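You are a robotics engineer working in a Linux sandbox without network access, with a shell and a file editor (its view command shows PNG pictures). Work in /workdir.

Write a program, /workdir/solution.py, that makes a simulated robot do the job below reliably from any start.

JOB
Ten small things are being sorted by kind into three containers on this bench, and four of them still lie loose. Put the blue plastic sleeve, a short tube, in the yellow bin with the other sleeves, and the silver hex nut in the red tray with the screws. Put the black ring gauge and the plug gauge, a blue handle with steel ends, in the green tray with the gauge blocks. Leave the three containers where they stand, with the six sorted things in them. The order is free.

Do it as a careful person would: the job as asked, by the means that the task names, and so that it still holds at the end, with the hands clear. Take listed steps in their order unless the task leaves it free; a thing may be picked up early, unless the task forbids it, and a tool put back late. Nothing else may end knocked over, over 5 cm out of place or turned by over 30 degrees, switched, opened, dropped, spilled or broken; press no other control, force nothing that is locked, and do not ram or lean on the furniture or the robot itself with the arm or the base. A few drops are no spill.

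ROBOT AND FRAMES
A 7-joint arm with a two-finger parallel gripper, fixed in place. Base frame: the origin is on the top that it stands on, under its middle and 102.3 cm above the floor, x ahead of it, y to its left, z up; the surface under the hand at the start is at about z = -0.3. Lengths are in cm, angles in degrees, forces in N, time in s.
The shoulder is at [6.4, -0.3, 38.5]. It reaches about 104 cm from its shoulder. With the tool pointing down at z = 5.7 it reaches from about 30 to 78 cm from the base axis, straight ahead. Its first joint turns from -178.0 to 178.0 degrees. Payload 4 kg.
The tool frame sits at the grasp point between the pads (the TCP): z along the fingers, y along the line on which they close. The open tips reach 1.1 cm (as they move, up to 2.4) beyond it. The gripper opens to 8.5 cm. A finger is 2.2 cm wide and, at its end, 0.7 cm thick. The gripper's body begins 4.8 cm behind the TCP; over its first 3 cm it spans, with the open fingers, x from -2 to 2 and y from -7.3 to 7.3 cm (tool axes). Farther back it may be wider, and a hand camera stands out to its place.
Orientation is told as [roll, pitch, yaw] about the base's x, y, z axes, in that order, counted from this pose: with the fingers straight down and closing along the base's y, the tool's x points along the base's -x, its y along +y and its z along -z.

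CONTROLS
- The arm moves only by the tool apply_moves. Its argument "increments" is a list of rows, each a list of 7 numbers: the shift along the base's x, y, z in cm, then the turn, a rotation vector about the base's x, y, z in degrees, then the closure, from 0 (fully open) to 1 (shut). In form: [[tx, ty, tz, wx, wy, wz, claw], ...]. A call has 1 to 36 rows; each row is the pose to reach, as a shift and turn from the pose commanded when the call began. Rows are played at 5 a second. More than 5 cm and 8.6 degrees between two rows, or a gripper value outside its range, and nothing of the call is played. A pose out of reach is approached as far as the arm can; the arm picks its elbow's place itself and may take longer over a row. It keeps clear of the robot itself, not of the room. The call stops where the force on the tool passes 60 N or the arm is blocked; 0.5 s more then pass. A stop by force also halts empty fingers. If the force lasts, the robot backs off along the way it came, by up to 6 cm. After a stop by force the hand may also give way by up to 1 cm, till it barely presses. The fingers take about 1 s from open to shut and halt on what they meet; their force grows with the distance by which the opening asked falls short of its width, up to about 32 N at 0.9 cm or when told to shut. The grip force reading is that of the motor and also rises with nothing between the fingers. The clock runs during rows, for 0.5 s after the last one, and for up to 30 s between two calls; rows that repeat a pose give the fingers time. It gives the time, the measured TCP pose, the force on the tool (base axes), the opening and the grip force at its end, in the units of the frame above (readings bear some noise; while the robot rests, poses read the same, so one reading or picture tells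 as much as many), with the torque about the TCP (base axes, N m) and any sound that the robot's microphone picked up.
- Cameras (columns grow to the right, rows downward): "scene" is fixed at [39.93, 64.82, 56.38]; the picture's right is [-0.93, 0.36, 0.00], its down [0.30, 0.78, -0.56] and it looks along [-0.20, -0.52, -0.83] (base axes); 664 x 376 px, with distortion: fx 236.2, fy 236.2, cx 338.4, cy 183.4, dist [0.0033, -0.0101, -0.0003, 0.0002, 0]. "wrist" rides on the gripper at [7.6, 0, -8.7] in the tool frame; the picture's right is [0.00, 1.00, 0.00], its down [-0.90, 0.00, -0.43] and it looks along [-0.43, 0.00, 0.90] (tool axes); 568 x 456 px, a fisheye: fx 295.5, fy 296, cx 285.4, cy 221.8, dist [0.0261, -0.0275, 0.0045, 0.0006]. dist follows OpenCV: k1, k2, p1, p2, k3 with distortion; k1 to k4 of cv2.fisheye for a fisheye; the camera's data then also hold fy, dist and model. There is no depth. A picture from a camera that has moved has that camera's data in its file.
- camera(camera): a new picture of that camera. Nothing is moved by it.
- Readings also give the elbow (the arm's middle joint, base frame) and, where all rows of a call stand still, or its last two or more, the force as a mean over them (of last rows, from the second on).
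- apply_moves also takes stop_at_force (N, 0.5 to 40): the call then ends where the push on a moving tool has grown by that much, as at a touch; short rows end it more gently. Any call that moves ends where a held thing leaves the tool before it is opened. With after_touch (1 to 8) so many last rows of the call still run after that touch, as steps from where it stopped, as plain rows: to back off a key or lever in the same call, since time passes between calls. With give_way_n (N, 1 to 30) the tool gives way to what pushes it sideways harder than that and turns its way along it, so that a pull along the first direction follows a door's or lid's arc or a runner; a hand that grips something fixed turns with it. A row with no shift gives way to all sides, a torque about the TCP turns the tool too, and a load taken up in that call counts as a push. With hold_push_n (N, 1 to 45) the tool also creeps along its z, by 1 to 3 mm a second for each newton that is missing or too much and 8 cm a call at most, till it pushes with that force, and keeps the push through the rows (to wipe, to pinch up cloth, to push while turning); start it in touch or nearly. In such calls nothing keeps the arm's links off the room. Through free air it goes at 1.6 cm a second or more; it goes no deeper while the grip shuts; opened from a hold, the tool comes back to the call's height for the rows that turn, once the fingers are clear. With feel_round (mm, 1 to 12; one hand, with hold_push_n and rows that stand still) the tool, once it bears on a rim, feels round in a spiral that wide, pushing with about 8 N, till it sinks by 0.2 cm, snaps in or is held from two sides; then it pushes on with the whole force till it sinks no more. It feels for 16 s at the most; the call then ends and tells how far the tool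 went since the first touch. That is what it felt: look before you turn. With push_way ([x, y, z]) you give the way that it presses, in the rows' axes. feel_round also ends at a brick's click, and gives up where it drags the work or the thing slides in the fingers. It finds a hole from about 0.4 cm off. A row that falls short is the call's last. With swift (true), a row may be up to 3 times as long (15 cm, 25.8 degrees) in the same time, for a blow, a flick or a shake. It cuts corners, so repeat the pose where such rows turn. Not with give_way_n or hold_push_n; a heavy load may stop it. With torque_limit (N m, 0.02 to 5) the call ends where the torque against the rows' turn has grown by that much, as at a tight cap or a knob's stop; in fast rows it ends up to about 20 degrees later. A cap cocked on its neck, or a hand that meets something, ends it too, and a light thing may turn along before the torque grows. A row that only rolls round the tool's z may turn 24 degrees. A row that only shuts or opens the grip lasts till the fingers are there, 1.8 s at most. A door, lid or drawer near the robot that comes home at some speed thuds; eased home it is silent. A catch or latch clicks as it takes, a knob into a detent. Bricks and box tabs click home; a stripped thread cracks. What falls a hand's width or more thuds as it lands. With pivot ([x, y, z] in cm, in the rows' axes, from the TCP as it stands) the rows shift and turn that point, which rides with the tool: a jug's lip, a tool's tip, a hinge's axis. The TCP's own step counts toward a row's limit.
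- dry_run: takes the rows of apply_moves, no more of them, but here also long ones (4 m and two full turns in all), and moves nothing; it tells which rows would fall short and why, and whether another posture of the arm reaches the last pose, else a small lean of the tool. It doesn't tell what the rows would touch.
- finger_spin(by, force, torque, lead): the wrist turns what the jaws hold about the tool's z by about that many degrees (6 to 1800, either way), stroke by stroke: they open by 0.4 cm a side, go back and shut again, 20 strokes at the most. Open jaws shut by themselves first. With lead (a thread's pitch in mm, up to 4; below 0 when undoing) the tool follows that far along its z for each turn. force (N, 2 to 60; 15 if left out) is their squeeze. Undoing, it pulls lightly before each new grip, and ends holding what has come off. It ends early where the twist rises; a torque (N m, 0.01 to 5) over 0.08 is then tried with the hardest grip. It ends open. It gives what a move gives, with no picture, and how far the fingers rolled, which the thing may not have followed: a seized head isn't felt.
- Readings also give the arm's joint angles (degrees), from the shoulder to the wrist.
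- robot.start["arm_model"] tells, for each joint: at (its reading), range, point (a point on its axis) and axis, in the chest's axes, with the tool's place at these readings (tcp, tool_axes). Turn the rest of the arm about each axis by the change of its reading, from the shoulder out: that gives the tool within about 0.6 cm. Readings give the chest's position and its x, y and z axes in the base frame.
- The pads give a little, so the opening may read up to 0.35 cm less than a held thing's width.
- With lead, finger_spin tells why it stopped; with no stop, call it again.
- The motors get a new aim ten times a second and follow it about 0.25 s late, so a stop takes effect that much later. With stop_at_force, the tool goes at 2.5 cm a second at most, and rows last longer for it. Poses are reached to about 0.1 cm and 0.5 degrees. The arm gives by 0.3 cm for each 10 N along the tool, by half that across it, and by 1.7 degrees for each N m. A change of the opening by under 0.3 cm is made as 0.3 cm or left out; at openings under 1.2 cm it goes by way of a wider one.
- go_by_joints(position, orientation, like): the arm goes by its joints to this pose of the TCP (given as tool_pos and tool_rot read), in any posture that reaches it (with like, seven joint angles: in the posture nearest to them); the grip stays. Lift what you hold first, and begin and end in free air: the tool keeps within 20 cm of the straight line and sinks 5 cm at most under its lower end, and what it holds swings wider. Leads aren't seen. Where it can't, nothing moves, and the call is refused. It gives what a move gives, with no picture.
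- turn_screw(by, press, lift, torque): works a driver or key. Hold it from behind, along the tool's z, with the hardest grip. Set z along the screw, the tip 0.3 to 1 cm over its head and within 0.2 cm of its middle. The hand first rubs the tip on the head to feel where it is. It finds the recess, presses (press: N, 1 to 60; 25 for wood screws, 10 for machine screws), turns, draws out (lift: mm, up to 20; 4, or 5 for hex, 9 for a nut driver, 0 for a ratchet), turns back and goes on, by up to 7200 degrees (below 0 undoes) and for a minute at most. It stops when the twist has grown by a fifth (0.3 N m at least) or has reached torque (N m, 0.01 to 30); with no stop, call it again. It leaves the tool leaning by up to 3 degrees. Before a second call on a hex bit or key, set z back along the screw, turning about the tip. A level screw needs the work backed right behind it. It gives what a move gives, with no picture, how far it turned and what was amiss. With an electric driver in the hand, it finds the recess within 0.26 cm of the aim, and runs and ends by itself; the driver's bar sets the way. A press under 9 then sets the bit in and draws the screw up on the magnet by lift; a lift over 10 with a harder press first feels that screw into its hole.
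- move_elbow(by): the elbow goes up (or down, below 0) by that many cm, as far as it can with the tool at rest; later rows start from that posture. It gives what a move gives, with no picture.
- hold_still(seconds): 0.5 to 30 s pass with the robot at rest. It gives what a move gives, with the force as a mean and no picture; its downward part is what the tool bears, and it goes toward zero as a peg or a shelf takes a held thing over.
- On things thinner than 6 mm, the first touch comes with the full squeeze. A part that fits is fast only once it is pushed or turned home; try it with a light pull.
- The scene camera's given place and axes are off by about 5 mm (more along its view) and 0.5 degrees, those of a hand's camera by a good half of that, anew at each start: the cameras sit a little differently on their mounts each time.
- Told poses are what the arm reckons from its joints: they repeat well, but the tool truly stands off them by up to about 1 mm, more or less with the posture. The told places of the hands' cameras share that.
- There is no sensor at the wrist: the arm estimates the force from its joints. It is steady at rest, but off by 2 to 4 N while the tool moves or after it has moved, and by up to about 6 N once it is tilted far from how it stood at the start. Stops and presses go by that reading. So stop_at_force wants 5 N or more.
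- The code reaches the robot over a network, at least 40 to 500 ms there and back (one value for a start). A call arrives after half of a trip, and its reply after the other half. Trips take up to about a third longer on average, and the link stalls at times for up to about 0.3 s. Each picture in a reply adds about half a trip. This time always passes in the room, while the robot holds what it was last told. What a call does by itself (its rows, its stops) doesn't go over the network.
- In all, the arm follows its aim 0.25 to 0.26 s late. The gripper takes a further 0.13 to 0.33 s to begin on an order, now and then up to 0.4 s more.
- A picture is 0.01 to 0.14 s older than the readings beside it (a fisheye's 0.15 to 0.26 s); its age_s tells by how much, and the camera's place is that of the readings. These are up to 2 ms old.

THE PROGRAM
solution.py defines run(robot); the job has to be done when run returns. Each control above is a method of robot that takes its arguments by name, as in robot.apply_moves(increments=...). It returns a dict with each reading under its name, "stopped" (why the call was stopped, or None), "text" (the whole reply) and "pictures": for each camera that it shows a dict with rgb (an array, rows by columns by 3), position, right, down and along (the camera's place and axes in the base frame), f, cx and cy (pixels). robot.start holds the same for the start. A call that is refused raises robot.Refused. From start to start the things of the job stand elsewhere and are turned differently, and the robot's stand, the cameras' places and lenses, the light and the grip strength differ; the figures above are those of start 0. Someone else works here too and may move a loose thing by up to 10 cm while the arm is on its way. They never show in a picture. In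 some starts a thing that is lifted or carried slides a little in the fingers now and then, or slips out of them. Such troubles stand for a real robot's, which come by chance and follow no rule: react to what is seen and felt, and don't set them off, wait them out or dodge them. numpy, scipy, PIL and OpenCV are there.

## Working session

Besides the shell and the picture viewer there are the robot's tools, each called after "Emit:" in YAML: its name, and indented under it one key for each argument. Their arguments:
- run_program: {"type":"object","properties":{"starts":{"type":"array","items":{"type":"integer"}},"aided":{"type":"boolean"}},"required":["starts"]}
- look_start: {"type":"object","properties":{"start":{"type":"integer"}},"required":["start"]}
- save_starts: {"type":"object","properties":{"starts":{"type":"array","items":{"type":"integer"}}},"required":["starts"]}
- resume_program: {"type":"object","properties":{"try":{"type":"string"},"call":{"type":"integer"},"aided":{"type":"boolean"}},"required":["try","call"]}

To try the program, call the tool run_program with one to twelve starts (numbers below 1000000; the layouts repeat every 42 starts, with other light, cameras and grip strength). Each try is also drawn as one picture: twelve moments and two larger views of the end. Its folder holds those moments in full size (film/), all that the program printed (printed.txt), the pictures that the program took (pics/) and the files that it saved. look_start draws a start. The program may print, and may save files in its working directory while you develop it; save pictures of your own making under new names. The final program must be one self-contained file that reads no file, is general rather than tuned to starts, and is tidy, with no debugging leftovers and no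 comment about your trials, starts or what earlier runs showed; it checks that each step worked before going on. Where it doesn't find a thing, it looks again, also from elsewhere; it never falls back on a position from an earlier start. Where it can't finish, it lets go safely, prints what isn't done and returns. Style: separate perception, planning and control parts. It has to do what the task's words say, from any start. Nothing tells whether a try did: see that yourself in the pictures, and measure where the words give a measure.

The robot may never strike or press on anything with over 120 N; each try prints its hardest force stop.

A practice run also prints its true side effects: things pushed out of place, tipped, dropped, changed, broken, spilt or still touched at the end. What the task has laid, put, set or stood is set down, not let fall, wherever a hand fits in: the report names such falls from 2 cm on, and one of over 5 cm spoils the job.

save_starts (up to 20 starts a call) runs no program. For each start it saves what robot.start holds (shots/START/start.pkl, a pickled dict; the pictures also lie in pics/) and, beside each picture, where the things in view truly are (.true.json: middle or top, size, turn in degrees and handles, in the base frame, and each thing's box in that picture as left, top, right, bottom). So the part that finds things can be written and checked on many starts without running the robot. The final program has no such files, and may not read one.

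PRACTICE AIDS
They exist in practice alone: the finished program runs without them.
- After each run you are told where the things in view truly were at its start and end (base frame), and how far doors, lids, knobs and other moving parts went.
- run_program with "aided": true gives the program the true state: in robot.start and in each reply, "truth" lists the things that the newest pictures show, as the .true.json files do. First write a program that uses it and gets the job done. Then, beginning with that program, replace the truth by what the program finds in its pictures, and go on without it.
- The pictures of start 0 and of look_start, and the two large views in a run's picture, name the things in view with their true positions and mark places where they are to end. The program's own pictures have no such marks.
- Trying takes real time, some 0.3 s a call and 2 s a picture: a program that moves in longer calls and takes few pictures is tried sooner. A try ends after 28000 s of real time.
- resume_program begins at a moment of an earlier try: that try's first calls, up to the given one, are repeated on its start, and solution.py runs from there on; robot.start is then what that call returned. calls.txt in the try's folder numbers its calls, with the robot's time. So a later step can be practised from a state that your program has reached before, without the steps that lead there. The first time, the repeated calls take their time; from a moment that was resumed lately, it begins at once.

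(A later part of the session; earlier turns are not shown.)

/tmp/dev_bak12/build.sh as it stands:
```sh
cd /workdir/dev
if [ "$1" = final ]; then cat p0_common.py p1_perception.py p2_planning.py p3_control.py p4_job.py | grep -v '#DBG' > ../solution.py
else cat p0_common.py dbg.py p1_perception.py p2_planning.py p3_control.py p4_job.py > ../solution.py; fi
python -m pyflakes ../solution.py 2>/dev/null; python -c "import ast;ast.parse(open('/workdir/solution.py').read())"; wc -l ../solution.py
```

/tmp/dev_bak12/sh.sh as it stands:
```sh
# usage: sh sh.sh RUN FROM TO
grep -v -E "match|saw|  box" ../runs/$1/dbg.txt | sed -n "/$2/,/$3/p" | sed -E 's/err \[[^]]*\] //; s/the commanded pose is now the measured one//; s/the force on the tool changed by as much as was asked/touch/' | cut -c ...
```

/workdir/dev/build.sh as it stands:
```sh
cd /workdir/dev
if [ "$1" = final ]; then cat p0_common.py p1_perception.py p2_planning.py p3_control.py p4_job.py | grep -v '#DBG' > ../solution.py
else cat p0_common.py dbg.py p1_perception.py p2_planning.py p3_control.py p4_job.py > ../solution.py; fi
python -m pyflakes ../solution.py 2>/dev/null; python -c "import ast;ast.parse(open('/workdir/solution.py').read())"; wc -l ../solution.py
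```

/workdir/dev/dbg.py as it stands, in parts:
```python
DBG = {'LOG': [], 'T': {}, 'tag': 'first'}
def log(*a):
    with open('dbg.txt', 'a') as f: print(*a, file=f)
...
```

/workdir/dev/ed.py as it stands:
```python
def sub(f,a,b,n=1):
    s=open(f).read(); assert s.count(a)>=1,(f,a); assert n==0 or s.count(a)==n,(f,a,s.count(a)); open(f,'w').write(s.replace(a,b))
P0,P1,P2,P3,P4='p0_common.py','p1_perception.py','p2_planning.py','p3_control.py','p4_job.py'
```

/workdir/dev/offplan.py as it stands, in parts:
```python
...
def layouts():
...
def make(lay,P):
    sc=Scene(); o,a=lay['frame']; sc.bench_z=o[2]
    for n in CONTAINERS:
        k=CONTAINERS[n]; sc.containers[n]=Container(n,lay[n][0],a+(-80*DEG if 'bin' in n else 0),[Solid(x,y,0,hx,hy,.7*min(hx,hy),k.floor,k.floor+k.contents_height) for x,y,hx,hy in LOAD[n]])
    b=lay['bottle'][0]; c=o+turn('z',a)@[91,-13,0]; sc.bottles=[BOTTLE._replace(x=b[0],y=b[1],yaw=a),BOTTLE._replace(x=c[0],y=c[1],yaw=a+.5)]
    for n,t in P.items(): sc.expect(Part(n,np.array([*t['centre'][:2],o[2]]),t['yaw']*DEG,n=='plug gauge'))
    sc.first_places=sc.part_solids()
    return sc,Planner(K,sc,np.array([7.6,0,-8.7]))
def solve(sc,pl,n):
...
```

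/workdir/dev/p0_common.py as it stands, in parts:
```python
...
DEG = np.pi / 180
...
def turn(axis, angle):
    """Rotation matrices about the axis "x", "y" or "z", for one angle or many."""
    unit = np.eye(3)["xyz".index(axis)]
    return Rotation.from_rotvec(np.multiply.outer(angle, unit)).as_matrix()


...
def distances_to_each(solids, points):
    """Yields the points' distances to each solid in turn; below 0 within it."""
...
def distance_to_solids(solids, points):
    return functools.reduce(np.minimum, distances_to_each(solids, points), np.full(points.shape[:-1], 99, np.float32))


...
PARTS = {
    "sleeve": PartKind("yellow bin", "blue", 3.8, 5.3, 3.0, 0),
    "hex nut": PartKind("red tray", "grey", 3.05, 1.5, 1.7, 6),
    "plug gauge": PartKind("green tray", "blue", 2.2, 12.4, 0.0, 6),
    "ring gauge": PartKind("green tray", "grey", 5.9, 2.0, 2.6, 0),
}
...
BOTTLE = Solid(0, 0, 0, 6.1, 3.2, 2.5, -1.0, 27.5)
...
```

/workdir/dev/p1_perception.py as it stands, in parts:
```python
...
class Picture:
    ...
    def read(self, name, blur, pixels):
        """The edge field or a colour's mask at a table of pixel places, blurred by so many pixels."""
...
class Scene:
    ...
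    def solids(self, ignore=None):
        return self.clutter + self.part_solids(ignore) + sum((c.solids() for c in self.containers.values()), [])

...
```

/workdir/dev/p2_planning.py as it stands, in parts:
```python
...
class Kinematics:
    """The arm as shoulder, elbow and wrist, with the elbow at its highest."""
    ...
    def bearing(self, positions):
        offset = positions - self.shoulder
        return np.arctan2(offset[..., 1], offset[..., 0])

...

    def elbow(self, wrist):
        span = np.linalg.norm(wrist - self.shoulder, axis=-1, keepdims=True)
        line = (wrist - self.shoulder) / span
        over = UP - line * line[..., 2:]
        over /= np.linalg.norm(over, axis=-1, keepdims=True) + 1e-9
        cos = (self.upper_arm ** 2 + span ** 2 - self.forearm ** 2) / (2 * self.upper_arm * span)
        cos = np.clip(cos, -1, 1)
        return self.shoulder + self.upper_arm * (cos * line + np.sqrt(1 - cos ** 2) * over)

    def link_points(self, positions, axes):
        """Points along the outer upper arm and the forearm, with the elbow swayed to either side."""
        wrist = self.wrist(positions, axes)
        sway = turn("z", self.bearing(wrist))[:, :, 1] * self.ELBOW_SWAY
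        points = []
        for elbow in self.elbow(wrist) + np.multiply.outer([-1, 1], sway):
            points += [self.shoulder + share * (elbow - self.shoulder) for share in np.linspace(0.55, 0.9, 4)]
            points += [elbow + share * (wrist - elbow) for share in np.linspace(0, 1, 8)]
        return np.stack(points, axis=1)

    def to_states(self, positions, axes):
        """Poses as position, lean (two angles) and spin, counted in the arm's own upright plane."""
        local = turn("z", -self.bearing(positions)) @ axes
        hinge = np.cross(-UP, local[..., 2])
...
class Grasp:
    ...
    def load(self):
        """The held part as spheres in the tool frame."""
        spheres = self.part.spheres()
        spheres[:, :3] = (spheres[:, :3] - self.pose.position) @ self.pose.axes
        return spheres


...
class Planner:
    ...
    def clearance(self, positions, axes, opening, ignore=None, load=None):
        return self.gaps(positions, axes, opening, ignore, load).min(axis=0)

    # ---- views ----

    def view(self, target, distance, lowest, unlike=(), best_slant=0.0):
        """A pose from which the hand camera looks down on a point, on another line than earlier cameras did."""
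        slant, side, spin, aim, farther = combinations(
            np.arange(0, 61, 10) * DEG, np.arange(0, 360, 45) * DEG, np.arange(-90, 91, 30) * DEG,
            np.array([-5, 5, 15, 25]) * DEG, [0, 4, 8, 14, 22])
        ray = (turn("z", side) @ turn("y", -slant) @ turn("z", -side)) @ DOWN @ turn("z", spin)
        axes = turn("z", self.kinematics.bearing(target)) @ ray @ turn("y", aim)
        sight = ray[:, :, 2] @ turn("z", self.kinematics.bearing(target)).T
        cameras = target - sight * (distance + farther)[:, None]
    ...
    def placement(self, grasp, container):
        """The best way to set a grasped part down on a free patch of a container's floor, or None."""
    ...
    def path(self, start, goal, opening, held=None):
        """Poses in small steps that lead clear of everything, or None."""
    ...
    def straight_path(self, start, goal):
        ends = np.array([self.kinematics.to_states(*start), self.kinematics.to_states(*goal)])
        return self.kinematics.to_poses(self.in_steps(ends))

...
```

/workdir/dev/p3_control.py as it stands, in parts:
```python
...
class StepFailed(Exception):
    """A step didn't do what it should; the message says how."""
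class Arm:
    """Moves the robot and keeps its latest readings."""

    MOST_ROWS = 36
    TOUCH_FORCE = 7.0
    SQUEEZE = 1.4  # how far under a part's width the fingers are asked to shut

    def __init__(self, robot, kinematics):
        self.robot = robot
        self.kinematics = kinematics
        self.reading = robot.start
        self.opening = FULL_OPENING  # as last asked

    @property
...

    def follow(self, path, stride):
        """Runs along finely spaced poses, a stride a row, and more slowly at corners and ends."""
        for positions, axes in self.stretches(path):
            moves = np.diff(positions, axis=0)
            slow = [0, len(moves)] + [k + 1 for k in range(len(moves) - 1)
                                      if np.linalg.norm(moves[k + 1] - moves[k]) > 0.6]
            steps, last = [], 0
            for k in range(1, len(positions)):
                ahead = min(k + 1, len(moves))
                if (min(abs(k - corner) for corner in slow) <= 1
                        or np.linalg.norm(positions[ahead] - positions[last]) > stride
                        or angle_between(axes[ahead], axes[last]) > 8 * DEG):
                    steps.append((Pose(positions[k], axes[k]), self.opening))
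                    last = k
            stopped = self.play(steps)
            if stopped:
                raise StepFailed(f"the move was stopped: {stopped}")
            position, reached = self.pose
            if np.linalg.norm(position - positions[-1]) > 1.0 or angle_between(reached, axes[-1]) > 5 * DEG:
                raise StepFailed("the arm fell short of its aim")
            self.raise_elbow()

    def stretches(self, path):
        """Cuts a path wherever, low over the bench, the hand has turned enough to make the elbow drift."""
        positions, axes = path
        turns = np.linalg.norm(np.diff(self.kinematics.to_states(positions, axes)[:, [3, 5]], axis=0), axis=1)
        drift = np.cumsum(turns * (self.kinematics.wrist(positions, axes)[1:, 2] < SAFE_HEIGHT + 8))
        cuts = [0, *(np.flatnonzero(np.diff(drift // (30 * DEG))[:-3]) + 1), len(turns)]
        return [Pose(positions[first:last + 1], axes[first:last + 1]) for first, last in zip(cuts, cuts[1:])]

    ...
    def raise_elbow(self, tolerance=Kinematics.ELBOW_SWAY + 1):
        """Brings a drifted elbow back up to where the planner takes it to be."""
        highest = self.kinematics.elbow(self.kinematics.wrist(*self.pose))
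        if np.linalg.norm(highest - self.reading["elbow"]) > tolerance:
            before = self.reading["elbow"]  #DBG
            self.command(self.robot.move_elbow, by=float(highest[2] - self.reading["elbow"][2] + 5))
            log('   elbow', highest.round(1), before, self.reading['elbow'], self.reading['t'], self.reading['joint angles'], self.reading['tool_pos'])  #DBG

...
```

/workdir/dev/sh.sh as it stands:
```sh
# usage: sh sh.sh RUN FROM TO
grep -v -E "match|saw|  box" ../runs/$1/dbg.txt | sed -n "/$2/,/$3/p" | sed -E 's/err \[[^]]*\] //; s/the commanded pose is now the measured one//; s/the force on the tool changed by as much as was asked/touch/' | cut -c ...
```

Emit:
run_program:
  starts: [16826]
  aided: true

```text
start 16826: the program ran to its end; ended at 263 s after 137 calls; force stops 0; side effects: none; picture: runs/035_start16826/film.png
truly, at the start (base frame, cm): protective sleeve middle [27.4, 22.9, 2.6], turned 101.0 degrees; yellow parts bin top [55.0, 29.0, 0.3], turned -166.0 degrees; hex nut middle [28.3, -7.2, 0.7], turned 142.0 degrees; reject tray top [57.1, -0.9, 0.4], turned -176.0 degrees; ring gauge middle [73.9, 37.3, 0.9], turned 87.0 degrees; pass tray top [83.4, 24.0, 0.4], turned -176.0 degrees; plug gauge middle [94.3, 44.4, 0.9], turned 66.0 degrees; spray bottle trigger middle [28.1, 37.1, 22.5], turned to -0.0 degrees (shut 0.0, open 20.0); spray bottle middle [24.4, 36.8, 13.4], turned -176.0 degrees; protective sleeve middle [53.3, 35.8, 3.0], turned -176.0 degrees; parts bin middle [55.0, 29.0, 4.2], turned -166.0 degrees; protective sleeve middle [56.7, 22.2, 3.0], turned -176.0 degrees
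truly, at the end (base frame, cm): protective sleeve middle [54.0, 29.1, 3.0], turned 31.0 degrees; yellow parts bin top [55.0, 29.0, 0.3], turned -166.0 degrees; hex nut middle [56.3, -0.9, 1.2], turned 130.0 degrees; reject tray top [57.1, -0.9, 0.4], turned -176.0 degrees; ring gauge middle [85.6, 24.6, 1.4], turned -3.0 degrees; pass tray top [83.4, 24.0, 0.4], turned -176.0 degrees; plug gauge middle [78.9, 24.4, 1.4], turned 58.0 degrees; reject tray middle [57.1, -0.9, 1.1], turned -176.0 degrees; cap screw middle [62.9, -4.0, 2.6], turned -176.0 degrees; cap screw middle [61.9, 3.8, 1.4], turned -176.0 degrees; protective sleeve middle [56.7, 22.2, 3.0], turned -176.0 degrees; parts bin middle [55.0, 29.0, 4.2], turned -166.0 degrees
truly, parts that move: spray bottle trigger turns from 0 (shut) to 20 (open) degrees: -0 at the start, -0 to -0 on the way, -0 at the end
The hex nut: the fingers shut to 1.6 cm, not to its width.
```

```bash
cd /workdir/dev && sh sh.sh 035_start16826 "LOOK plug" "LOOK ring"
```

```text
LOOK plug gauge [94.6 44.5 -0.1] True 0.81
   mv t=159.3 n=15 [86.04, 40.35, 12.0] F [-0.2, -0.5, -0.1] w 8.53/8.50 ff 0 [28, 80, 8, 24, -10, 40, 3]  
   PIC 21 wrist
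ERR plug gauge [ 0.21  0.12 -0.03] 0 True 0 perch 0
PLAN plug gauge [0.0, -45.0, -30.0, -7.0, -2.4, 4.0, 4.5] DRAG place 3.81 [82.3 44.1 -0.1]
   mv t=162.2 n=2 [86.03, 40.33, 11.95] F [-0.3, -0.7, -0.3] w 4.08/4.01 ff 0 [28, 80, 8, 25, -10, 40, 3]  
   mv t=164.1 n=6 [87.37, 41.09, 9.44] F [0.3, 0.0, -0.1] w 4.08/4.01 ff 0 [25, 80, -4, 39, -4, 16, 35]  
   mv t=165.5 n=4 [88.13, 41.35, 8.23] F [0.2, 0.3, 0.3] w 4.08/4.01 ff 0 [20, 82, -14, 42, 4, 5, 53]  
   PIC 22 wrist
   again [1.] 0.95 [ 0.   -0.07  0.  ] 0
ERR plug gauge [ 0.23  0.08 -0.03] 0 True 0 perch 0
   mv t=169.0 n=12 [91.59, 41.68, 3.44] F [-0.1, 0.5, 0.1] w 4.08/4.01 ff 0 [22, 96, -18, 17, 5, 16, 57] G 
   mv t=173.3 n=12 [91.64, 41.68, 3.11] F [1.2, 0.5, -0.5] w 1.96/0.80 ff 28 [22, 97, -18, 15, 5, 17, 57]  
   mv t=175.7 n=9 [85.83, 43.03, 3.22] F [0.2, -0.7, 1.6] w 1.93/0.80 ff 28 [40, 88, 26, 33, 2, 18, 0]  
   mv t=178.5 n=11 [78.99, 44.43, 3.69] F [0.1, 0.2, -2.9] w 1.93/0.80 ff 27 [55, 95, 53, 28, -2, 42, -40]  ['the forearm leant on something, up to 33 N']
   elbow [35.6 29.9 37.4] [30.5, 33.88, 34.3] [31.51, 33.31, 35.1] 181.1 [53.6, 94.0, 42.4, 27.0, 11.4, 42.2, -44.3] [78.79, 44.45, 3.12]
   mv t=182.5 n=2 [78.74, 44.54, 3.11] F [1.3, 0.7, -0.7] w 2.64/2.60 ff 0 [54, 94, 42, 27, 11, 42, -44]  ['hardest press of base, trunk or arm so far: 31 N']
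   mv t=183.7 n=3 [78.64, 44.56, 6.13] F [0.1, 0.3, -1.4] w 2.64/2.60 ff 0 [55, 90, 42, 31, 12, 42, -44]  ['hardest press of base, trunk or arm so far: 31 N']
LOOK plug gauge [82.3 44.1 -0.1] True 0.0
   mv t=185.9 n=7 [75.86, 40.41, 13.32] F [-1.1, -0.2, -1.1] w 2.64/2.60 ff 0 [30, 68, 1, 47, -2, 40, 1]  ['hardest press of base, trunk or arm so far: 31 N']
   mv t=187.9 n=2 [75.83, 40.41, 13.46] F [-0.8, 0.0, -0.8] w 8.53/8.50 ff 0 [30, 68, 1, 47, -2, 40, 1]  ['hardest press of base, trunk or arm so far: 31 N']
   PIC 23 wrist
ERR plug gauge [ 0.17  0.03 -0.03] -1 True 0 perch 0
PLAN plug gauge [0.0, -35.0, 0.0, 0.0, 0.0, 4.6, 0.6]  place 2.42 [78.7 24.   0.4]
   mv t=191.2 n=2 [75.83, 40.41, 13.46] F [-0.8, 0.0, -0.7] w 4.64/4.60 ff 0 [30, 68, 1, 47, -2, 40, 1]  ['hardest press of base, trunk or arm so far: 31 N']
   mv t=192.6 n=4 [80.49, 43.7, 7.71] F [-1.0, 0.6, -0.4] w 4.64/4.60 ff 0 [37, 78, 13, 39, -2, 30, -20]  ['hardest press of base, trunk or arm so far: 31 N']
   PIC 24 wrist
   again [1.] 0.94 [-0.08  0.    0.  ] 0
ERR plug gauge [ 0.12  0.04 -0.03] -1 True 0 perch 0
   mv t=195.7 n=11 [81.35, 44.11, 2.75] F [-0.2, -0.2, 0.7] w 4.64/4.60 ff 0 [37, 85, 14, 31, -2, 31, -21] G ['hardest press of base, trunk or arm so far: 31 N']
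   mv t=196.9 n=3 [81.38, 43.96, 2.68] F [-0.5, -0.1, -0.4] w 2.20/0.80 ff 28 [37, 85, 14, 32, -2, 30, -21]  ['hardest press of base, trunk or arm so far: 31 N']
   mv t=198.3 n=4 [80.78, 43.9, 5.72] F [0.3, 0.8, -2.2] w 2.20/0.80 ff 28 [37, 81, 13, 36, -2, 30, -20]  ['hardest press of base, trunk or arm so far: 31 N']
   mv t=201.2 n=6 [79.82, 36.7, 7.14] F [-1.3, 0.2, -1.1] w 2.20/0.80 ff 28 [18, 74, -16, 49, 14, 27, 8]  ['hardest press of base, trunk or arm so far: 31 N']
   mv t=203.5 n=5 [78.89, 28.29, 7.19] F [-0.5, 0.7, -1.0] w 2.20/0.80 ff 28 [-4, 79, -44, 54, 28, 32, 38]  ['hardest press of base, trunk or arm so far: 31 N']
   elbow [45.1  8.3 51.7] [47.1, -3.39, 46.7] [45.71, 5.09, 51.41] 206.5 [8.0, 72.3, -9.7, 55.1, -30.4, 32.8, 71.3] [78.89, 28.27, 7.16]
   mv t=207.7 n=3 [78.19, 23.42, 7.11] F [-0.2, 1.0, 0.3] w 2.20/0.80 ff 28 [2, 71, -13, 61, -30, 31, 77]  ['hardest press of base, trunk or arm so far: 31 N']
   mv t=209.7 n=7 [78.28, 23.29, 3.98] F [-0.8, 0.3, -1.2] w 2.20/0.80 ff 28 [1, 74, -15, 60, -30, 28, 79] G ['hardest press of base, trunk or arm so far: 31 N']
   mv t=212.0 n=8 [78.29, 23.36, 3.17] F [-0.8, 0.4, 1.2] w 2.20/0.80 ff 28 [1, 75, -15, 59, -30, 28, 79] G ['hardest press of base, trunk or arm so far: 31 N', "stopped 
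SETDOWN [ 0.06  0.   -0.06]
   mv t=213.6 n=2 [78.29, 23.35, 3.17] F [-0.7, 0.4, 0.3] w 3.28/3.30 ff 0 [1, 75, -15, 59, -30, 28, 79]  ['hardest press of base, trunk or arm so far: 31 N']
   mv t=215.0 n=3 [78.15, 23.44, 7.11] F [-1.0, 0.5, 0.5] w 3.28/3.30 ff 0 [2, 71, -14, 61, -30, 30, 77]  ['hardest press of base, trunk or arm so far: 31 N']
LOOK plug gauge [78.7 24.   0.4] True 0.0
   mv t=216.8 n=6 [75.29, 22.76, 12.23] F [0.1, -0.2, 0.4] w 3.28/3.30 ff 0 [19, 61, 10, 63, -28, 41, 36]  ['hardest press of base, trunk or arm so far: 31 N']
   mv t=219.0 n=4 [73.68, 22.54, 14.89] F [-0.4, 0.7, 0.6] w 3.28/3.30 ff 0 [28, 60, 22, 62, -25, 48, 14]  ['hardest press of base, trunk or arm so far: 31 N']
   mv t=221.0 n=2 [73.68, 22.54, 14.86] F [-0.4, 0.8, 0.5] w 8.48/8.50 ff 0 [28, 60, 22, 62, -25, 48, 14]  ['hardest press of base, trunk or arm so far: 31 N']
   PIC 25 wrist
ERR plug gauge [ 0.18  0.03 -0.03] -1 True 0 perch 0
LOOK ring gauge [74.1 37.4 -0.1] True 0.69
```

```bash
cd /workdir/runs && ls */dbg.txt | wc -l; grep -l -E "leant|blocked" */dbg.txt | while read f; do echo $f $(grep -o -E "the [a-z ]* leant on [a-z ']*, up to [0-9]* N|blocked \([^)]*\)" $f | sort | uniq -c | tr '\n' ';'); done; python - <<'E'
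import pickle,glob
f=sorted(glob.glob('/workdir/shots/*/start.pkl'))[0]
s=pickle.load(open(f,'rb')); print(f); print(s['arm_model']); print(s['joint angles'],s['elbow'],s['chest position'])
E
sed -n 280,366p /workdir/dev/p2_planning.py
```

```text
83
006_start19/dbg.txt 1 the forearm leant on something, up to 7 N;
028_start12829/dbg.txt 1 the forearm leant on something, up to 9 N;
028_start12913/dbg.txt 1 blocked (arm near the robot's body);
028_start8419/dbg.txt 2 blocked (arm near the robot's body);
035_start16826/dbg.txt 1 the forearm leant on something, up to 33 N;
/workdir/shots/0/start.pkl
{'at': [55.51, 19.0, -4.31, 93.72, 1.48, 67.35, 119.88], 'range': [[-175.0, 175.0], [-126.0, 126.0], [-175.0, 175.0], [2.0, 145.0], [-175.0, 175.0], [-117.0, 117.0], [-175.0, 175.0]], 'point': [[6.0, 0.0, -12.83], [6.44, -0.3, 0.0], [10.85, 4.98, 19.9], [14.17, 10.95, 39.8], [23.19, 27.96, 31.79], [28.04, 36.45, 27.71], [28.01, 36.46, 10.96]], 'axis': [[0.0, 0.0, 1.0], [-0.8242, 0.5662, 0.0], [-0.1843, -0.2683, -0.9455], [-0.8622, 0.506, 0.0245], [-0.4589, -0.8006, 0.3852], [-0.8674, 0.4976, 0.0006], [0.0006, -0.0002, 1.0]], 'slides': [False, False, False, False, False, False, False], 'tcp': [28.0, 36.46, -3.24], 'tool_axes': [[-1.0, -0.0007, 0.0006], [-0.0007, 1.0, 0.0002], [-0.0006, 0.0002, -1.0]]}
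[55.5, 19.0, -4.3, 93.7, 1.5, 67.3, 119.9] [14.18, 10.88, 78.29] [-0.0, -0.01, 38.49]
        elif part.name == "plug gauge":
            angles = ([0, 180], pitches, np.arange(-30, 31, 10), np.arange(-35, 36, 7))
            shifts = [-2.4, -1.0, 0, 1.0, 2.4]
        else:
            angles, shifts = ([0, 90, 180, 270], pitches, [-20, -10, 0, 10, 20], [-20, -10, 0, 10, 20]), [0]
        *angles, shift, rise = combinations(*angles, shifts, [-0.4, 0.3, 0.8] if part.perch else [0])
        return (*(angle * DEG for angle in angles), shift, rise)

    def grasp_table(self, part):
        """All the ways to grasp a part, with what they cost before obstacles are counted."""
        heading, pitch, roll, twist, shift, rise = self.grasp_options(part)
        rolled = turn("z", part.yaw + heading + twist) @ turn("x", roll)
        axes = rolled @ turn("y", pitch) @ DOWN
        way_out = (rolled @ turn("y", pitch * np.abs(pitch) / (100 * DEG)))[:, :, 2]
        width, span = self.width_and_span(part, heading, pitch, twist)
        by_flats = (part.name == "plug gauge") & (roll != 0)  # the tips barely reach these, so they go in snugly
        tip_height = np.where(by_flats, 0.1, max(0.2, part.height - 3.0)) + rise
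        drop = np.maximum(tip_drop(axes, width), tip_drop(axes, width + self.LAST_GAP))
        spots = part.middle + np.outer(shift, turn("z", part.yaw)[:, 0])
        positions = self.centre_pads(part, spots, rolled, axes, part.foot[2] + tip_height + drop)
        feet = spots - shift[:, None] * turn("z", part.yaw + twist)[:, :, 0] - UP * part.height / 2
        firm = (np.maximum(np.abs(roll), np.abs(twist)) < 25 * DEG) & (np.abs(shift) + np.abs(roll) / (20 * DEG) < 1.6)

        cost = (self.kinematics.strain(positions, axes) + (pitch / (45 * DEG)) ** 2 + (twist / (18 * DEG)) ** 2
                + np.abs(roll) / ((20 if part.lying else 6) * DEG) + np.abs(shift) / 2 + 3 * np.maximum(rise, 0))
        if part.kind.sides and not part.lying:
            cost += 0.5 * (wrap(heading, 60 * DEG) / (30 * DEG)) ** 2
        if part.perch and not part.lying:
            cost += 4 * np.cos(part.yaw + heading - part.rim) ** 2  # only along the rim do its sides stay upright
        cost[span >= FULL_OPENING - 0.9] = np.inf
        DBG['cols'] = np.column_stack([heading / DEG, pitch / DEG, roll / DEG, twist / DEG, shift])  #DBG
        return GraspTable(feet, part.yaw + twist, positions, axes, np.column_stack([pitch, roll]), way_out,
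                          width, span, tip_height, by_flats, firm, cost)

    def grasps(self, part, failed=(), firm_only=True):
        """Yields the best grasp of a part for each slant of the hand, cheapest first."""
        table = self.grasp_table(part)
        cols = DBG['cols']  #DBG
        cost = table.cost + sum(angle_between(table.axes, earlier.pose.axes) < 20 * DEG for earlier in failed)
        usable = np.isfinite(cost) & (table.firm | (not firm_only))
        # They queue by the room around the shut fingers; the way in is worked out for those that come first.
        queue, slants = [], set()
        for width in np.unique(table.width[usable]):
            rows = np.flatnonzero(usable & (table.width == width))
            gaps = self.clearance(table.position[rows], table.axes[rows], width + self.LAST_GAP, part.name)
            queue += [(total, row, None) for total, row in zip(cost[rows] + 6 * tightness(gaps, 2.0, 0.1), rows)]
        heapq.heapify(queue)
        while queue and np.isfinite(queue[0][0]):
            total, row, grasp = heapq.heappop(queue)
            one = GraspTable(*(column[row] for column in table))
            if (*one.slant, one.width) in slants:
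                continue
            if grasp:
                slants.add((*one.slant, one.width))
                DBG['g', round(total, 6)] = np.round([*cols[row], grasp.opening, total], 1).tolist()  #DBG
                yield replace(grasp, cost=total)
                continue
            grasp = Grasp(replace(part, foot=one.foot, yaw=one.yaw), Pose(one.position, one.axes), one.way_out,
                          one.width, one.span, one.tip_height, one.firm, cost[row])
            grasp = self.with_play(grasp, (1.3, 1.0) if one.by_flats else (2.4, 1.7, 1.1, 0.8))
            heapq.heappush(queue, (max(total, grasp.cost), row, grasp))

    def with_play(self, grasp, plays):
        """A grasp widened by the play that best suits the room on the way in; the first is liked best."""
        options = []
        for play in plays:
            opening = min(grasp.opening + play, FULL_OPENING)
            way = np.linspace(grasp.pose_at(opening).position, grasp.raised(self.APPROACH).position, 6)
            gap = self.clearance(way, np.array([grasp.pose.axes] * len(way)), opening, grasp.part.name).min()
            cost = grasp.cost + 6 * tightness(gap, 2.0, 0.1) + 0.9 * (plays[0] - play) ** 2
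            options.append(replace(grasp, opening=opening, cost=cost))
            if gap > 2.0 or gap < -1.0:
                break
        return min(options, key=lambda option: option.cost)

    @staticmethod
    def width_and_span(part, heading, pitch, twist):
        """The part's width between the pads, and the opening that just passes over it."""
        by_ends = part.lying & (np.abs(np.sin(heading)) > 0.5)
        width = np.where(by_ends, part.kind.length, part.kind.diameter)
        covered = 2.2 + 2.6 * np.abs(np.sin(pitch))
        return width, width / np.cos(twist) + covered * np.abs(np.tan(twist))

    @staticmethod
    def centre_pads(part, spots, rolled, axes, heights):
        """TCP positions at given heights that centre the pads' overlap with the part on its spots."""
        positions = spots + rolled[:, :, 2] * ((heights - spots[:, 2]) / rolled[:, 2, 2])[:, None]
```

```bash
cd /workdir/dev && cat > elb.py <<'E'
import pickle,glob,re,sys,ast,numpy as np
from scipy.spatial.transform import Rotation as R
sys.path.insert(0,'/workdir'); import solution as S
s=pickle.load(open('/workdir/shots/0/start.pkl','rb')); m=s['arm_model']; K=S.Kinematics(s)
def fk(q):
    P=np.array(m['point']+[m['tcp']]); A=np.array(m['axis'])
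    for i in range(7):
        r=R.from_rotvec(A[i]/np.linalg.norm(A[i])*np.radians(q[i]-m['at'][i]))
        P[i+1:]=P[i]+r.apply(P[i+1:]-P[i]); A[i+1:]=r.apply(A[i+1:]) if i<6 else A[i+1:]
    return P+s['chest position'],A
def swivel(P):
    w=P[5]; line=(w-K.shoulder)/np.linalg.norm(w-K.shoulder); over=S.UP-line*line[2]; over/=np.linalg.norm(over)
    e=P[3]-K.shoulder; e-=line*(e@line); return np.degrees(np.arctan2(e@np.cross(over,line),e@over)),np.linalg.norm(e)
if __name__=='__main__':
  for f in sorted(sum((glob.glob('../runs/%s*/dbg.txt'%p) for p in sys.argv[1:] or ['']),[])):
    T=open(f).read(); b=re.search(r"bottles (.*?) ?tall",T)
    if not b or not b.group(1): continue
    x,y,yaw=map(float,re.match(r"\((\S+) (\S+) y(\S+)",b.group(1)).groups()); z=float(re.search(r"SCENE z (\S+)",T).group(1))
    B=[S.BOTTLE._replace(x=x,y=y,yaw=np.radians(yaw),top=27.5+z)]
    best=(99,)
    for l in T.split('\n'):
        if not l.startswith('   mv'): continue
        q=ast.literal_eval(re.search(r"ff \S+ (\[.*?\])",l).group(1)); P,A=fk(q)
        pts=np.vstack([np.linspace(P[1],P[3],10),np.linspace(P[3],P[5],10)])
        d=S.distance_to_solids(B,pts); 
        row=(round(float(d.min()),1),int(d.argmin()),l.split()[1],np.round(swivel(P)).tolist(),q,'LEANT'*('leant' in l))
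        if 'leant' in l: print('   ',f,row)
        best=min(best,row)
    if best[0]<13: print(f.split('/')[2],best)
E
python elb.py; grep -B3 -A2 leant ../runs/028_start12829/dbg.txt | cut -c1-220
```

```text
007_start6 (11.3, 12, 't=145.3', [25.0, 5.0], [77, 90, 30, 18, -8, 50, -86], '')
008_start47 (12.8, 19, 't=70.2', [14.0, 31.0], [7, 52, 19, 140, -101, 33, -11], '')
009_start44 (10.9, 19, 't=54.4', [-2.0, 31.0], [-14, 54, -1, 140, -2, -13, 2], '')
009_start50 (10.9, 19, 't=122.0', [-2.0, 31.0], [-22, 60, -1, 134, 18, 16, -11], '')
009_start52 (9.6, 19, 't=87.1', [4.0, 31.0], [86, 51, 7, 126, -41, 29, 32], '')
010_start55 (12.9, 19, 't=77.2', [-2.0, 30.0], [-2, 49, -1, 121, 3, 15, -1], '')
010_start56 (12.9, 19, 't=111.0', [-11.0, 19.0], [16, 69, -10, 65, 34, 43, 97], '')
010_start59 (11.6, 19, 't=77.8', [-4.0, 31.0], [66, 49, -3, 139, -2, -4, -27], '')
011_start62 (8.0, 19, 't=118.4', [-2.0, 31.0], [30, 58, -1, 137, -11, 10, 5], '')
011_start63 (9.9, 19, 't=83.5', [-5.0, 31.0], [-7, 50, -5, 128, 8, 17, -15], '')
011_start68 (10.4, 12, 't=162.2', [24.0, 13.0], [51, 88, 25, 44, 56, 25, -69], '')
011_start70 (10.2, 19, 't=81.1', [10.0, 27.0], [62, 55, 14, 100, -24, 28, -3], '')
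011_start71 (11.0, 19, 't=122.0', [1.0, 31.0], [51, 54, 3, 130, 12, 10, 4], '')
014_start100 (12.3, 19, 't=60.9', [1.0, 29.0], [81, 54, 3, 114, -9, 13, 8], '')
014_start101 (11.0, 19, 't=70.5', [-3.0, 31.0], [8, 50, -2, 127, -6, 12, -13], '')
014_start104 (9.2, 19, 't=57.8', [-4.0, 29.0], [32, 54, -4, 112, 12, 14, -11], '')
014_start105 (10.1, 19, 't=85.1', [-4.0, 31.0], [-6, 50, -4, 128, 5, 17, -12], '')
015_start110 (12.2, 19, 't=81.8', [-3.0, 31.0], [-26, 51, -2, 127, 10, 17, -6], '')
015_start113 (8.3, 19, 't=128.2', [-2.0, 31.0], [49, 55, -1, 125, 19, 20, -3], '')
015_start88 (12.4, 6, 't=198.7', [-4.0, 2.0], [-24, 98, 14, 6, -20, 38, 8], '')
    ../runs/028_start12829/dbg.txt (45.2, 0, 't=5.0', [-7.0, 23.0], [53, 25, -11, 80, 4, 76, 64], 'LEANT')
028_start12829 (11.4, 19, 't=174.4', [12.0, 29.0], [97, 56, 16, 113, -74, 32, -59], '')
031_start12829 (12.2, 12, 't=232.1', [61.0, 12.0], [91, 90, 61, 42, -24, 32, -44], '')
031_start12913 (10.2, 13, 't=229.9', [63.0, 18.0], [100, 87, 63, 60, -42, 24, -26], '')
    ../runs/035_start16826/dbg.txt (6.4, 11, 't=178.5', [52.0, 8.0], [55, 95, 53, 28, -2, 42, -40], 'LEANT')
035_start16826 (6.4, 11, 't=178.5', [52.0, 8.0], [55, 95, 53, 28, -2, 42, -40], 'LEANT')
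   mv t=5.0 n=20 [30.0, 41.49, 37.99] err [ 0.05 -0.01 -0.01] F [-1.9, -1.0, 1.5] w 8.51/8.50 ff 0 [53, 25, -11, 80, 4, 76, 64]  ['the forearm leant on something, up to 9 N']
   mv t=8.2 n=12 [30.01, 41.5, 38.01] err [0.01 0.01 0.02] F [-1.1, -1.3, 0.2] w 8.51/8.50 ff 0 [60, 24, 2, 80, -1, 76, 5]  
   PIC 0 scene
```

```bash
cd /workdir/dev && cat > elb2.py <<'E'
from elb import *
rows=[]
for f in sorted(sum((glob.glob('../runs/%s*/dbg.txt'%p) for p in sys.argv[1:] or ['']),[])):
    prev=None
    for l in open(f):
        if l.startswith('   mv'): prev=ast.literal_eval(re.search(r"ff \S+ (\[.*?\])",l).group(1)); t0=float(l.split()[1][2:])
        if l.startswith('   elbow'):
            g=re.findall(r"\[[^]]*\]",l)
            if len(g)<4: continue
            q=ast.literal_eval(g[3]); t=float(re.search(r"\] (\d+\.\d+) \[",l).group(1))
            a,b=swivel(fk(prev)[0]),swivel(fk(q)[0]); rows.append((round(a[1]),round(a[0]),round(b[0]),round(t-t0,1),f.split('/')[2],prev[4:6],np.round(q[4:6]).tolist()))
print(len(rows))
for r in sorted(rows)[:45]: print(r)
E
python elb2.py
```

```text
Traceback (most recent call last):
  File "/workdir/dev/elb2.py", line 11, in <module>
    a,b=swivel(fk(prev)[0]),swivel(fk(q)[0]); rows.append((round(a[1]),round(a[0]),round(b[0]),round(t-t0,1),f.split('/')[2],prev[4:6],np.round(q[4:6]).tolist()))
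                                   ~~^^^
  File "/workdir/dev/elb.py", line 8, in fk
    r=R.from_rotvec(A[i]/np.linalg.norm(A[i])*np.radians(q[i]-m['at'][i]))
                                                         ~^^^
IndexError: list index out of range
```

```bash
cd /workdir/dev && sed -i 's/if len(g)<4: continue/if len(g)<4 or g[3].count(",")!=6: continue/' elb2.py && python elb2.py
```

```text
249
(8, 52, 40, 2.6, '035_start16826', [-2, 42], [11.0, 42.0])
(9, -47, -20, 2.2, '013_start61', [6, 50], [-26.0, 52.0])
(10, -49, -19, 2.3, '012_start61', [28, 47], [-10.0, 46.0])
(10, -48, -19, 2.6, '031_start12829', [36, 30], [-7.0, 28.0])
(10, -45, -17, 2.5, '015_start111', [5, 24], [-39.0, 28.0])
(10, 63, 18, 2.7, '015_start111', [-24, 54], [28.0, 54.0])
(11, -47, -20, 2.5, '031_start12913', [29, 39], [-9.0, 37.0])
(12, -82, -14, 5.2, '028_start12829', [48, 23], [-68.0, 29.0])
(12, 29, 19, 1.5, '007_start6', [-19, 43], [-6.0, 42.0])
(12, 35, 16, 3.1, '011_start68', [6, 8], [60.0, 12.0])
(12, 37, 16, 2.7, '011_start63', [-19, 18], [23.0, 18.0])
(12, 38, 18, 2.8, '011_start69', [7, 11], [55.0, 15.0])
(12, 38, 38, 2.0, '009_start51', [-34, 66], [-34.0, 66.0])
(12, 40, 12, 2.5, '013_start61', [10, 21], [56.0, 27.0])
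(12, 60, 19, 3.4, '015_start103', [-18, 38], [38.0, 40.0])
(12, 61, 21, 3.4, '031_start12829', [-24, 32], [36.0, 33.0])
(13, -40, -15, 3.6, '011_start71', [18, 9], [-57.0, 13.0])
(13, -33, -11, 2.1, '011_start62', [-1, 26], [-38.0, 29.0])
(13, -32, -15, 3.5, '015_start110', [16, 6], [-53.0, 8.0])
(13, -31, -21, 1.8, '015_start108', [-6, 84], [-16.0, 85.0])
(13, 41, 15, 2.9, '015_start110', [-62, 18], [-6.0, 11.0])
(14, -45, -12, 2.3, '011_start71', [-125, -50], [-166.0, -42.0])
(14, -40, -15, 2.3, '011_start63', [55, 42], [21.0, 35.0])
(14, -39, -18, 2.8, '013_start61', [17, -7], [45.0, -12.0])
(14, 30, 13, 1.8, '011_start69', [137, -46], [159.0, -42.0])
(14, 40, 19, 2.0, '009_start50', [-16, 51], [9.0, 50.0])
(15, -47, -14, 2.8, '031_start8419', [8, 27], [-48.0, 33.0])
(15, -42, -16, 2.9, '011_start68', [36, 32], [-9.0, 28.0])
(15, -36, -16, 2.2, '008_start46', [34, 47], [6.0, 44.0])
(15, -33, -13, 2.0, '008_start46', [9, 49], [-16.0, 50.0])
(15, -28, -15, 1.8, '014_start105', [20, 50], [4.0, 48.0])
(15, 28, 17, 1.9, '028_start12829', [-25, 31], [-7.0, 30.0])
(15, 29, 12, 2.0, '014_start100', [12, 39], [36.0, 42.0])
(15, 30, 11, 2.0, '031_start12868', [10, 38], [37.0, 42.0])
(15, 31, 17, 1.7, '014_start104', [-1, 41], [20.0, 42.0])
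(15, 34, 12, 2.0, '028_start8416', [4, 40], [35.0, 43.0])
(15, 43, 16, 2.4, '015_start88', [-22, 37], [17.0, 36.0])
(16, -37, -14, 2.1, '008_start46', [42, 56], [14.0, 51.0])
(16, -32, -16, 1.6, '012_start87', [29, 83], [13.0, 80.0])
(16, 28, 18, 1.5, '008_start47', [-7, 52], [6.0, 52.0])
(16, 29, 12, 1.9, '012_start86', [-23, 41], [2.0, 39.0])
(16, 33, 16, 2.6, '031_start12868', [-25, 19], [15.0, 18.0])
(16, 34, 14, 2.9, '014_start100', [-27, 20], [20.0, 19.0])
(16, 35, 18, 2.5, '028_start8416', [-30, 19], [11.0, 18.0])
(16, 41, 15, 2.1, '011_start69', [104, -42], [134.0, -30.0])
```

```bash
cd /workdir/dev && cat offplan.py ed.py; nproc; grep -n "LINK_RADIUS\|link_points\|ELBOW_SWAY\|\.follow(" p*.py
```

```text
import sys,time,pickle,resource,tracemalloc; sys.path.insert(0,'..')
import solution; solution.log=lambda *a:0
from solution import *
import ds,glob,json,os
def layouts():
    if os.path.exists('L.pkl'): return pickle.load(open('L.pkl','rb'))
    out={}
    for d in sorted(glob.glob('../runs/0*')):
        s=int(d.split('start')[1])%42
        if not os.path.exists(d+'/log.json'): continue
        LG=json.load(open(d+'/log.json')); lay=ds.layout([t for l in LG for t in l['truth']]); P={}
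        if lay is None: continue
        for l in LG[::-1]: P.update(ds.parts(l['truth'],lay))
        if len(P)==4: out[s]=(lay,P)
    pickle.dump(out,open('L.pkl','wb')); return out
LOAD={'yellow bin':[(7,0,2.4,2.4),(-7,0,2.4,2.4)],'red tray':[(-5.2,-3.9,1.5,2.5),(-5.8,3.6,1.7,1.5)],'green tray':[(-8,-3,2.1,.8),(-8,3,2.1,1.6)]}
K=Kinematics(pickle.load(open('../shots/0/start.pkl','rb')))
def make(lay,P):
    sc=Scene(); o,a=lay['frame']; sc.bench_z=o[2]
    for n in CONTAINERS:
        k=CONTAINERS[n]; sc.containers[n]=Container(n,lay[n][0],a+(-80*DEG if 'bin' in n else 0),[Solid(x,y,0,hx,hy,.7*min(hx,hy),k.floor,k.floor+k.contents_height) for x,y,hx,hy in LOAD[n]])
    b=lay['bottle'][0]; c=o+turn('z',a)@[91,-13,0]; sc.bottles=[BOTTLE._replace(x=b[0],y=b[1],yaw=a),BOTTLE._replace(x=c[0],y=c[1],yaw=a+.5)]
    for n,t in P.items(): sc.expect(Part(n,np.array([*t['centre'][:2],o[2]]),t['yaw']*DEG,n=='plug gauge'))
    sc.first_places=sc.part_solids()
    return sc,Planner(K,sc,np.array([7.6,0,-8.7]))
def solve(sc,pl,n):
    notes=[]
    for k in range(4):
        part=sc.parts[n]; v=pl.view(part.middle,24,sc.bench_z+10)
        if v is None: return 'noview',notes
        tr=pl.transfer(part,sc.containers[part.kind.home]); plan=tr or pl.relocation(part)
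        if plan is None: return 'noplan',notes
        g,p=plan; notes.append((round(float(g.cost),1),round(float(p.cost),1))+('D',)*(not tr))
        if pl.path(v,g.raised(5),g.opening) is None: return 'noapproach',notes
        if tr and pl.path(g.raised(3),p.hover(),g.width,g) is None: return 'nocarry',notes
        sc.expect(p.part)
        v=pl.view(p.part.middle,24,sc.bench_z+10)
        if v is None or pl.path(p.hover(),v,p.opening) is None: return 'noexit',notes
        if tr: return 'ok',notes
    return 'loop',notes
if __name__=='__main__':
    L=layouts(); rng=np.random.default_rng(int(sys.argv[1])); cnt={}
    for it in range(int(sys.argv[2])):
        s=rng.choice(list(L)); n=rng.choice(list(PARTS)); sc,pl=make(*L[s]); p=sc.parts[n]; o,a=L[s][0]['frame']
        q=replace(p,foot=p.foot+turn('z',rng.uniform(0,7))[:,0]*rng.uniform(4,10),yaw=rng.uniform(0,7),lying=p.lying or (n=='sleeve' and rng.random()<.3))
        S=q.spheres(); l=(q.foot-o)@turn('z',a)
        if (distance_to_solids(STAND+sc.clutter+sc.part_solids(n)+[c.block() for c in sc.containers.values()],S[:,:3])-S[:,3]).min()<.5 or l[1]<-32 or l[0]<-26: continue
        sc.expect(q); t=time.time(); r,notes=solve(sc,pl,n); cnt[r]=cnt.get(r,0)+1
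        if r!='ok' or time.time()-t>12: print(s,n,q.foot[:2].round(1),'yaw',round(q.yaw/DEG),'ly'*int(q.lying),'r %.0f'%np.hypot(q.foot[0]-6,q.foot[1]),'loc',l[:2].round(),r,notes,'%.0fs'%(time.time()-t),flush=True)
    print(len(L),cnt,resource.getrusage(0).ru_maxrss//1024)
def sub(f,a,b,n=1):
    s=open(f).read(); assert s.count(a)>=1,(f,a); assert n==0 or s.count(a)==n,(f,a,s.count(a)); open(f,'w').write(s.replace(a,b))
P0,P1,P2,P3,P4='p0_common.py','p1_perception.py','p2_planning.py','p3_control.py','p4_job.py'
2
p2_planning.py:35:    ELBOW_SWAY = 6.0  # how far the elbow is let drift from its highest place
p2_planning.py:74:    def link_points(self, positions, axes):
p2_planning.py:77:        sway = turn("z", self.bearing(wrist))[:, :, 1] * self.ELBOW_SWAY
p2_planning.py:180:    LINK_RADIUS = 6.0
p2_planning.py:198:        tall, links = [solid for solid in solids if solid.top > 6], self.kinematics.link_points(positions, axes)
p2_planning.py:199:        gaps += [distances.min(axis=1) - self.LINK_RADIUS for distances in distances_to_each(tall, links)]
p3_control.py:51:        return np.vstack([hand, np.column_stack([links, np.full(len(links), Planner.LINK_RADIUS)])])
p3_control.py:132:    def raise_elbow(self, tolerance=Kinematics.ELBOW_SWAY + 1):
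p4_job.py:29:        self.arm.follow(self.planner.way_to_free_air(self.arm.pose), 3.0)
p4_job.py:199:            self.arm.follow(self.planner.straight_path(self.arm.pose, placement.pose), 1.0)
p4_job.py:273:        self.arm.follow(path, 3.0 if self.held else 4.5)
```

```bash
cd /workdir/dev && mkdir -p old/v032 && cp p?_*.py old/v032/ && cat > offall.py <<'E'
from offplan import *
L=layouts(); out={}
for s in sorted(L):
    sc,pl=make(*L[s])
    for n in PARTS: out[s,n]=solve(sc,pl,n)
pickle.dump(out,open(sys.argv[1],'wb')); print(len(L),[(k,v) for k,v in out.items() if v[0]!='ok'])
E
time python offall.py all_old.pkl
python - <<'E'
from ed import *
sub(P2,'''    ELBOW_SWAY = 6.0  # how far the elbow is let drift from its highest place
''','''    ELBOW_SWAY = 6.5  # how far the elbow is let drift from its highest place
    WIDEST_SWIVEL = 65 * DEG  # how far it may swing round the line from shoulder to wrist while the hand turns
    LINK_RADIUS, ELBOW_RADIUS = 6.0, 7.5
''')
sub(P2,'''    def elbow(self, wrist):
        span''','''    def elbow(self, wrist, sway=0.0):
        """The elbow at its highest place, or swayed so far from there along its circle."""
        span''')
sub(P2,'''        cos = np.clip(cos, -1, 1)
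        return self.shoulder + self.upper_arm * (cos * line + np.sqrt(1 - cos ** 2) * over)

    def link_points(self, positions, axes):
        """Points along the outer upper arm and the forearm, with the elbow swayed to either side."""
        wrist = self.wrist(positions, axes)
        sway = turn("z", self.bearing(wrist))[:, :, 1] * self.ELBOW_SWAY
        points = []
        for elbow in self.elbow(wrist) + np.multiply.outer([-1, 1], sway):
            points += [self.shoulder + share * (elbow - self.shoulder) for share in np.linspace(0.55, 0.9, 4)]
            points += [elbow + share * (wrist - elbow) for share in np.linspace(0, 1, 8)]
        return np.stack(points, axis=1)
''','''        cos = np.clip(cos, -1, 1)
        radius = self.upper_arm * np.sqrt(1 - cos ** 2)
        swivel = np.clip(sway / (radius + 1e-9), -self.WIDEST_SWIVEL, self.WIDEST_SWIVEL)
        outward = np.cos(swivel) * over + np.sin(swivel) * np.cross(over, line)
        return self.shoulder + self.upper_arm * cos * line + radius * outward

    def link_spheres(self, positions, axes, sways):
        """Centres and radii of spheres along the outer upper arm and the forearm, for some sways of the elbow."""
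        wrist = self.wrist(positions, axes)
        spheres = [(elbow + share * (end - elbow), np.interp(share, [0.2, 0.5], [self.ELBOW_RADIUS, self.LINK_RADIUS]))
                   for elbow in (self.elbow(wrist, sway) for sway in sways)
                   for end, shares in ((self.shoulder, np.linspace(0.1, 0.45, 4)), (wrist, np.linspace(0, 1, 8)))
                   for share in shares]
        centres, radii = zip(*spheres)
        return np.stack(centres, axis=1), np.array(radii)
''')
sub(P2,'''    LINK_RADIUS = 6.0
    LAST_GAP''','''    LAST_GAP''')
sub(P2,'''        tall, links = [solid for solid in solids if solid.top > 6], self.kinematics.link_points(positions, axes)
        gaps += [distances.min(axis=1) - self.LINK_RADIUS for distances in distances_to_each(tall, links)]
''','''        gaps += self.link_gaps(positions, axes, solids, [-Kinematics.ELBOW_SWAY, Kinematics.ELBOW_SWAY])
''')
sub(P2,'''        return self.gaps(positions, axes, opening, ignore, load).min(axis=0)
''','''        return self.gaps(positions, axes, opening, ignore, load).min(axis=0)

    def link_gaps(self, positions, axes, solids, sways):
        centres, radii = self.kinematics.link_spheres(positions, axes, sways)
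        tall = [solid for solid in solids if solid.top > 6]
        return [(distances - radii).min(axis=1) for distances in distances_to_each(tall, centres)]

    def cramps_elbow(self, path):
        """Whether a wide swing of the elbow would bring the arm near something on the bench."""
        gaps = self.link_gaps(*path, self.scene.solids(), [-20, -12, 12, 20])
        return np.min(gaps, initial=np.inf) < 2.0
''')
sub(P3,"Planner.LINK_RADIUS","Kinematics.LINK_RADIUS")
sub(P3,'''    def follow(self, path, stride):
        """Runs along finely spaced poses, a stride a row, and more slowly at corners and ends."""
        for positions, axes in self.stretches(path):
''','''    def follow(self, path, stride, cramped=False):
        """Runs along finely spaced poses, a stride a row, and more slowly at corners and ends.

        Where the elbow is cramped, it is brought back up sooner and more often.
        """
        most_turn, tolerance = (10 * DEG, 4.0) if cramped else (30 * DEG, self.ELBOW_TOLERANCE)
        self.raise_elbow(tolerance)
        for positions, axes in self.stretches(path, most_turn):
''')
sub(P3,'''                raise StepFailed("the arm fell short of its aim")
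            self.raise_elbow()

    def stretches(self, path):''','''                raise StepFailed("the arm fell short of its aim")
            self.raise_elbow(tolerance)

    def stretches(self, path, most_turn):''')
sub(P3,"drift // (30 * DEG)","drift // most_turn")
sub(P3,"tolerance=Kinematics.ELBOW_SWAY + 1","tolerance=ELBOW_TOLERANCE")
sub(P3,'''    SQUEEZE = 1.4''','''    ELBOW_TOLERANCE = Kinematics.ELBOW_SWAY + 0.5
    SQUEEZE = 1.4''')
sub(P4,"            self.arm.follow(self.planner.straight_path(self.arm.pose, placement.pose), 1.0)","            self.follow(self.planner.straight_path(self.arm.pose, placement.pose), 1.0)")
sub(P4,'''        self.arm.follow(path, 3.0 if self.held else 4.5)
''','''        self.follow(path, 3.0 if self.held else 4.5)

    def follow(self, path, stride):
        log('   CRAMPED' * bool(self.planner.cramps_elbow(path)))  #DBG
        self.arm.follow(path, stride, self.planner.cramps_elbow(path))
''')
E
sh build.sh
```

```text
30 [((6, 'ring gauge'), ('noplan', [(0.0, 0.4, 'D')])), ((28, 'plug gauge'), ('noplan', []))]
1996 ../solution.py
real	2m0.973s
user	1m58.106s
sys	0m2.061s
```

```bash
cd /workdir/dev && python - <<'E'
from ed import *
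sub(P3,'''        self.raise_elbow(tolerance)
        for positions''','''        if cramped:
            self.raise_elbow(tolerance)
        for positions''')
sub(P4,"        log('   CRAMPED' * bool(self.planner.cramps_elbow(path)))  #DBG","        if self.planner.cramps_elbow(path): log('   CRAMPED')  #DBG")
E
sh build.sh; time python offall.py all_new.pkl; python - <<'E'
import pickle
a,b=(pickle.load(open(f,'rb')) for f in('all_old.pkl','all_new.pkl'))
for k in a:
    if a[k]!=b[k]: print(k,a[k],b[k])
print(sorted({k[0] for k in a}))
E
```

```text
1997 ../solution.py
30 [((6, 'ring gauge'), ('noplan', [(0.0, 0.4, 'D')])), ((28, 'plug gauge'), ('noplan', []))]
(0, 'hex nut') ('ok', [(0.0, 0.3)]) ('ok', [(0.1, 0.1)])
(10, 'sleeve') ('ok', [(2.3, 1.3)]) ('ok', [(3.0, 1.3)])
(15, 'hex nut') ('ok', [(0.5, 0.6)]) ('ok', [(0.7, 0.5)])
(19, 'sleeve') ('ok', [(0.4, 1.5)]) ('ok', [(0.4, 2.0)])
(19, 'hex nut') ('ok', [(0.3, 0.0)]) ('ok', [(0.4, 0.0)])
(20, 'ring gauge') ('ok', [(4.2, 1.7)]) ('ok', [(5.4, 1.7)])
(26, 'plug gauge') ('ok', [(4.6, 3.8, 'D'), (0.7, 2.4)]) ('ok', [(4.6, 4.0, 'D'), (1.5, 2.7)])
(26, 'ring gauge') ('ok', [(0.4, 0.8)]) ('ok', [(0.4, 1.4)])
[0, 1, 2, 3, 4, 5, 6, 7, 8, 9, 10, 11, 12, 13, 14, 15, 16, 17, 18, 19, 20, 21, 22, 23, 24, 25, 26, 27, 28, 29]
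real	1m59.754s
user	1m57.890s
sys	0m2.022s
```

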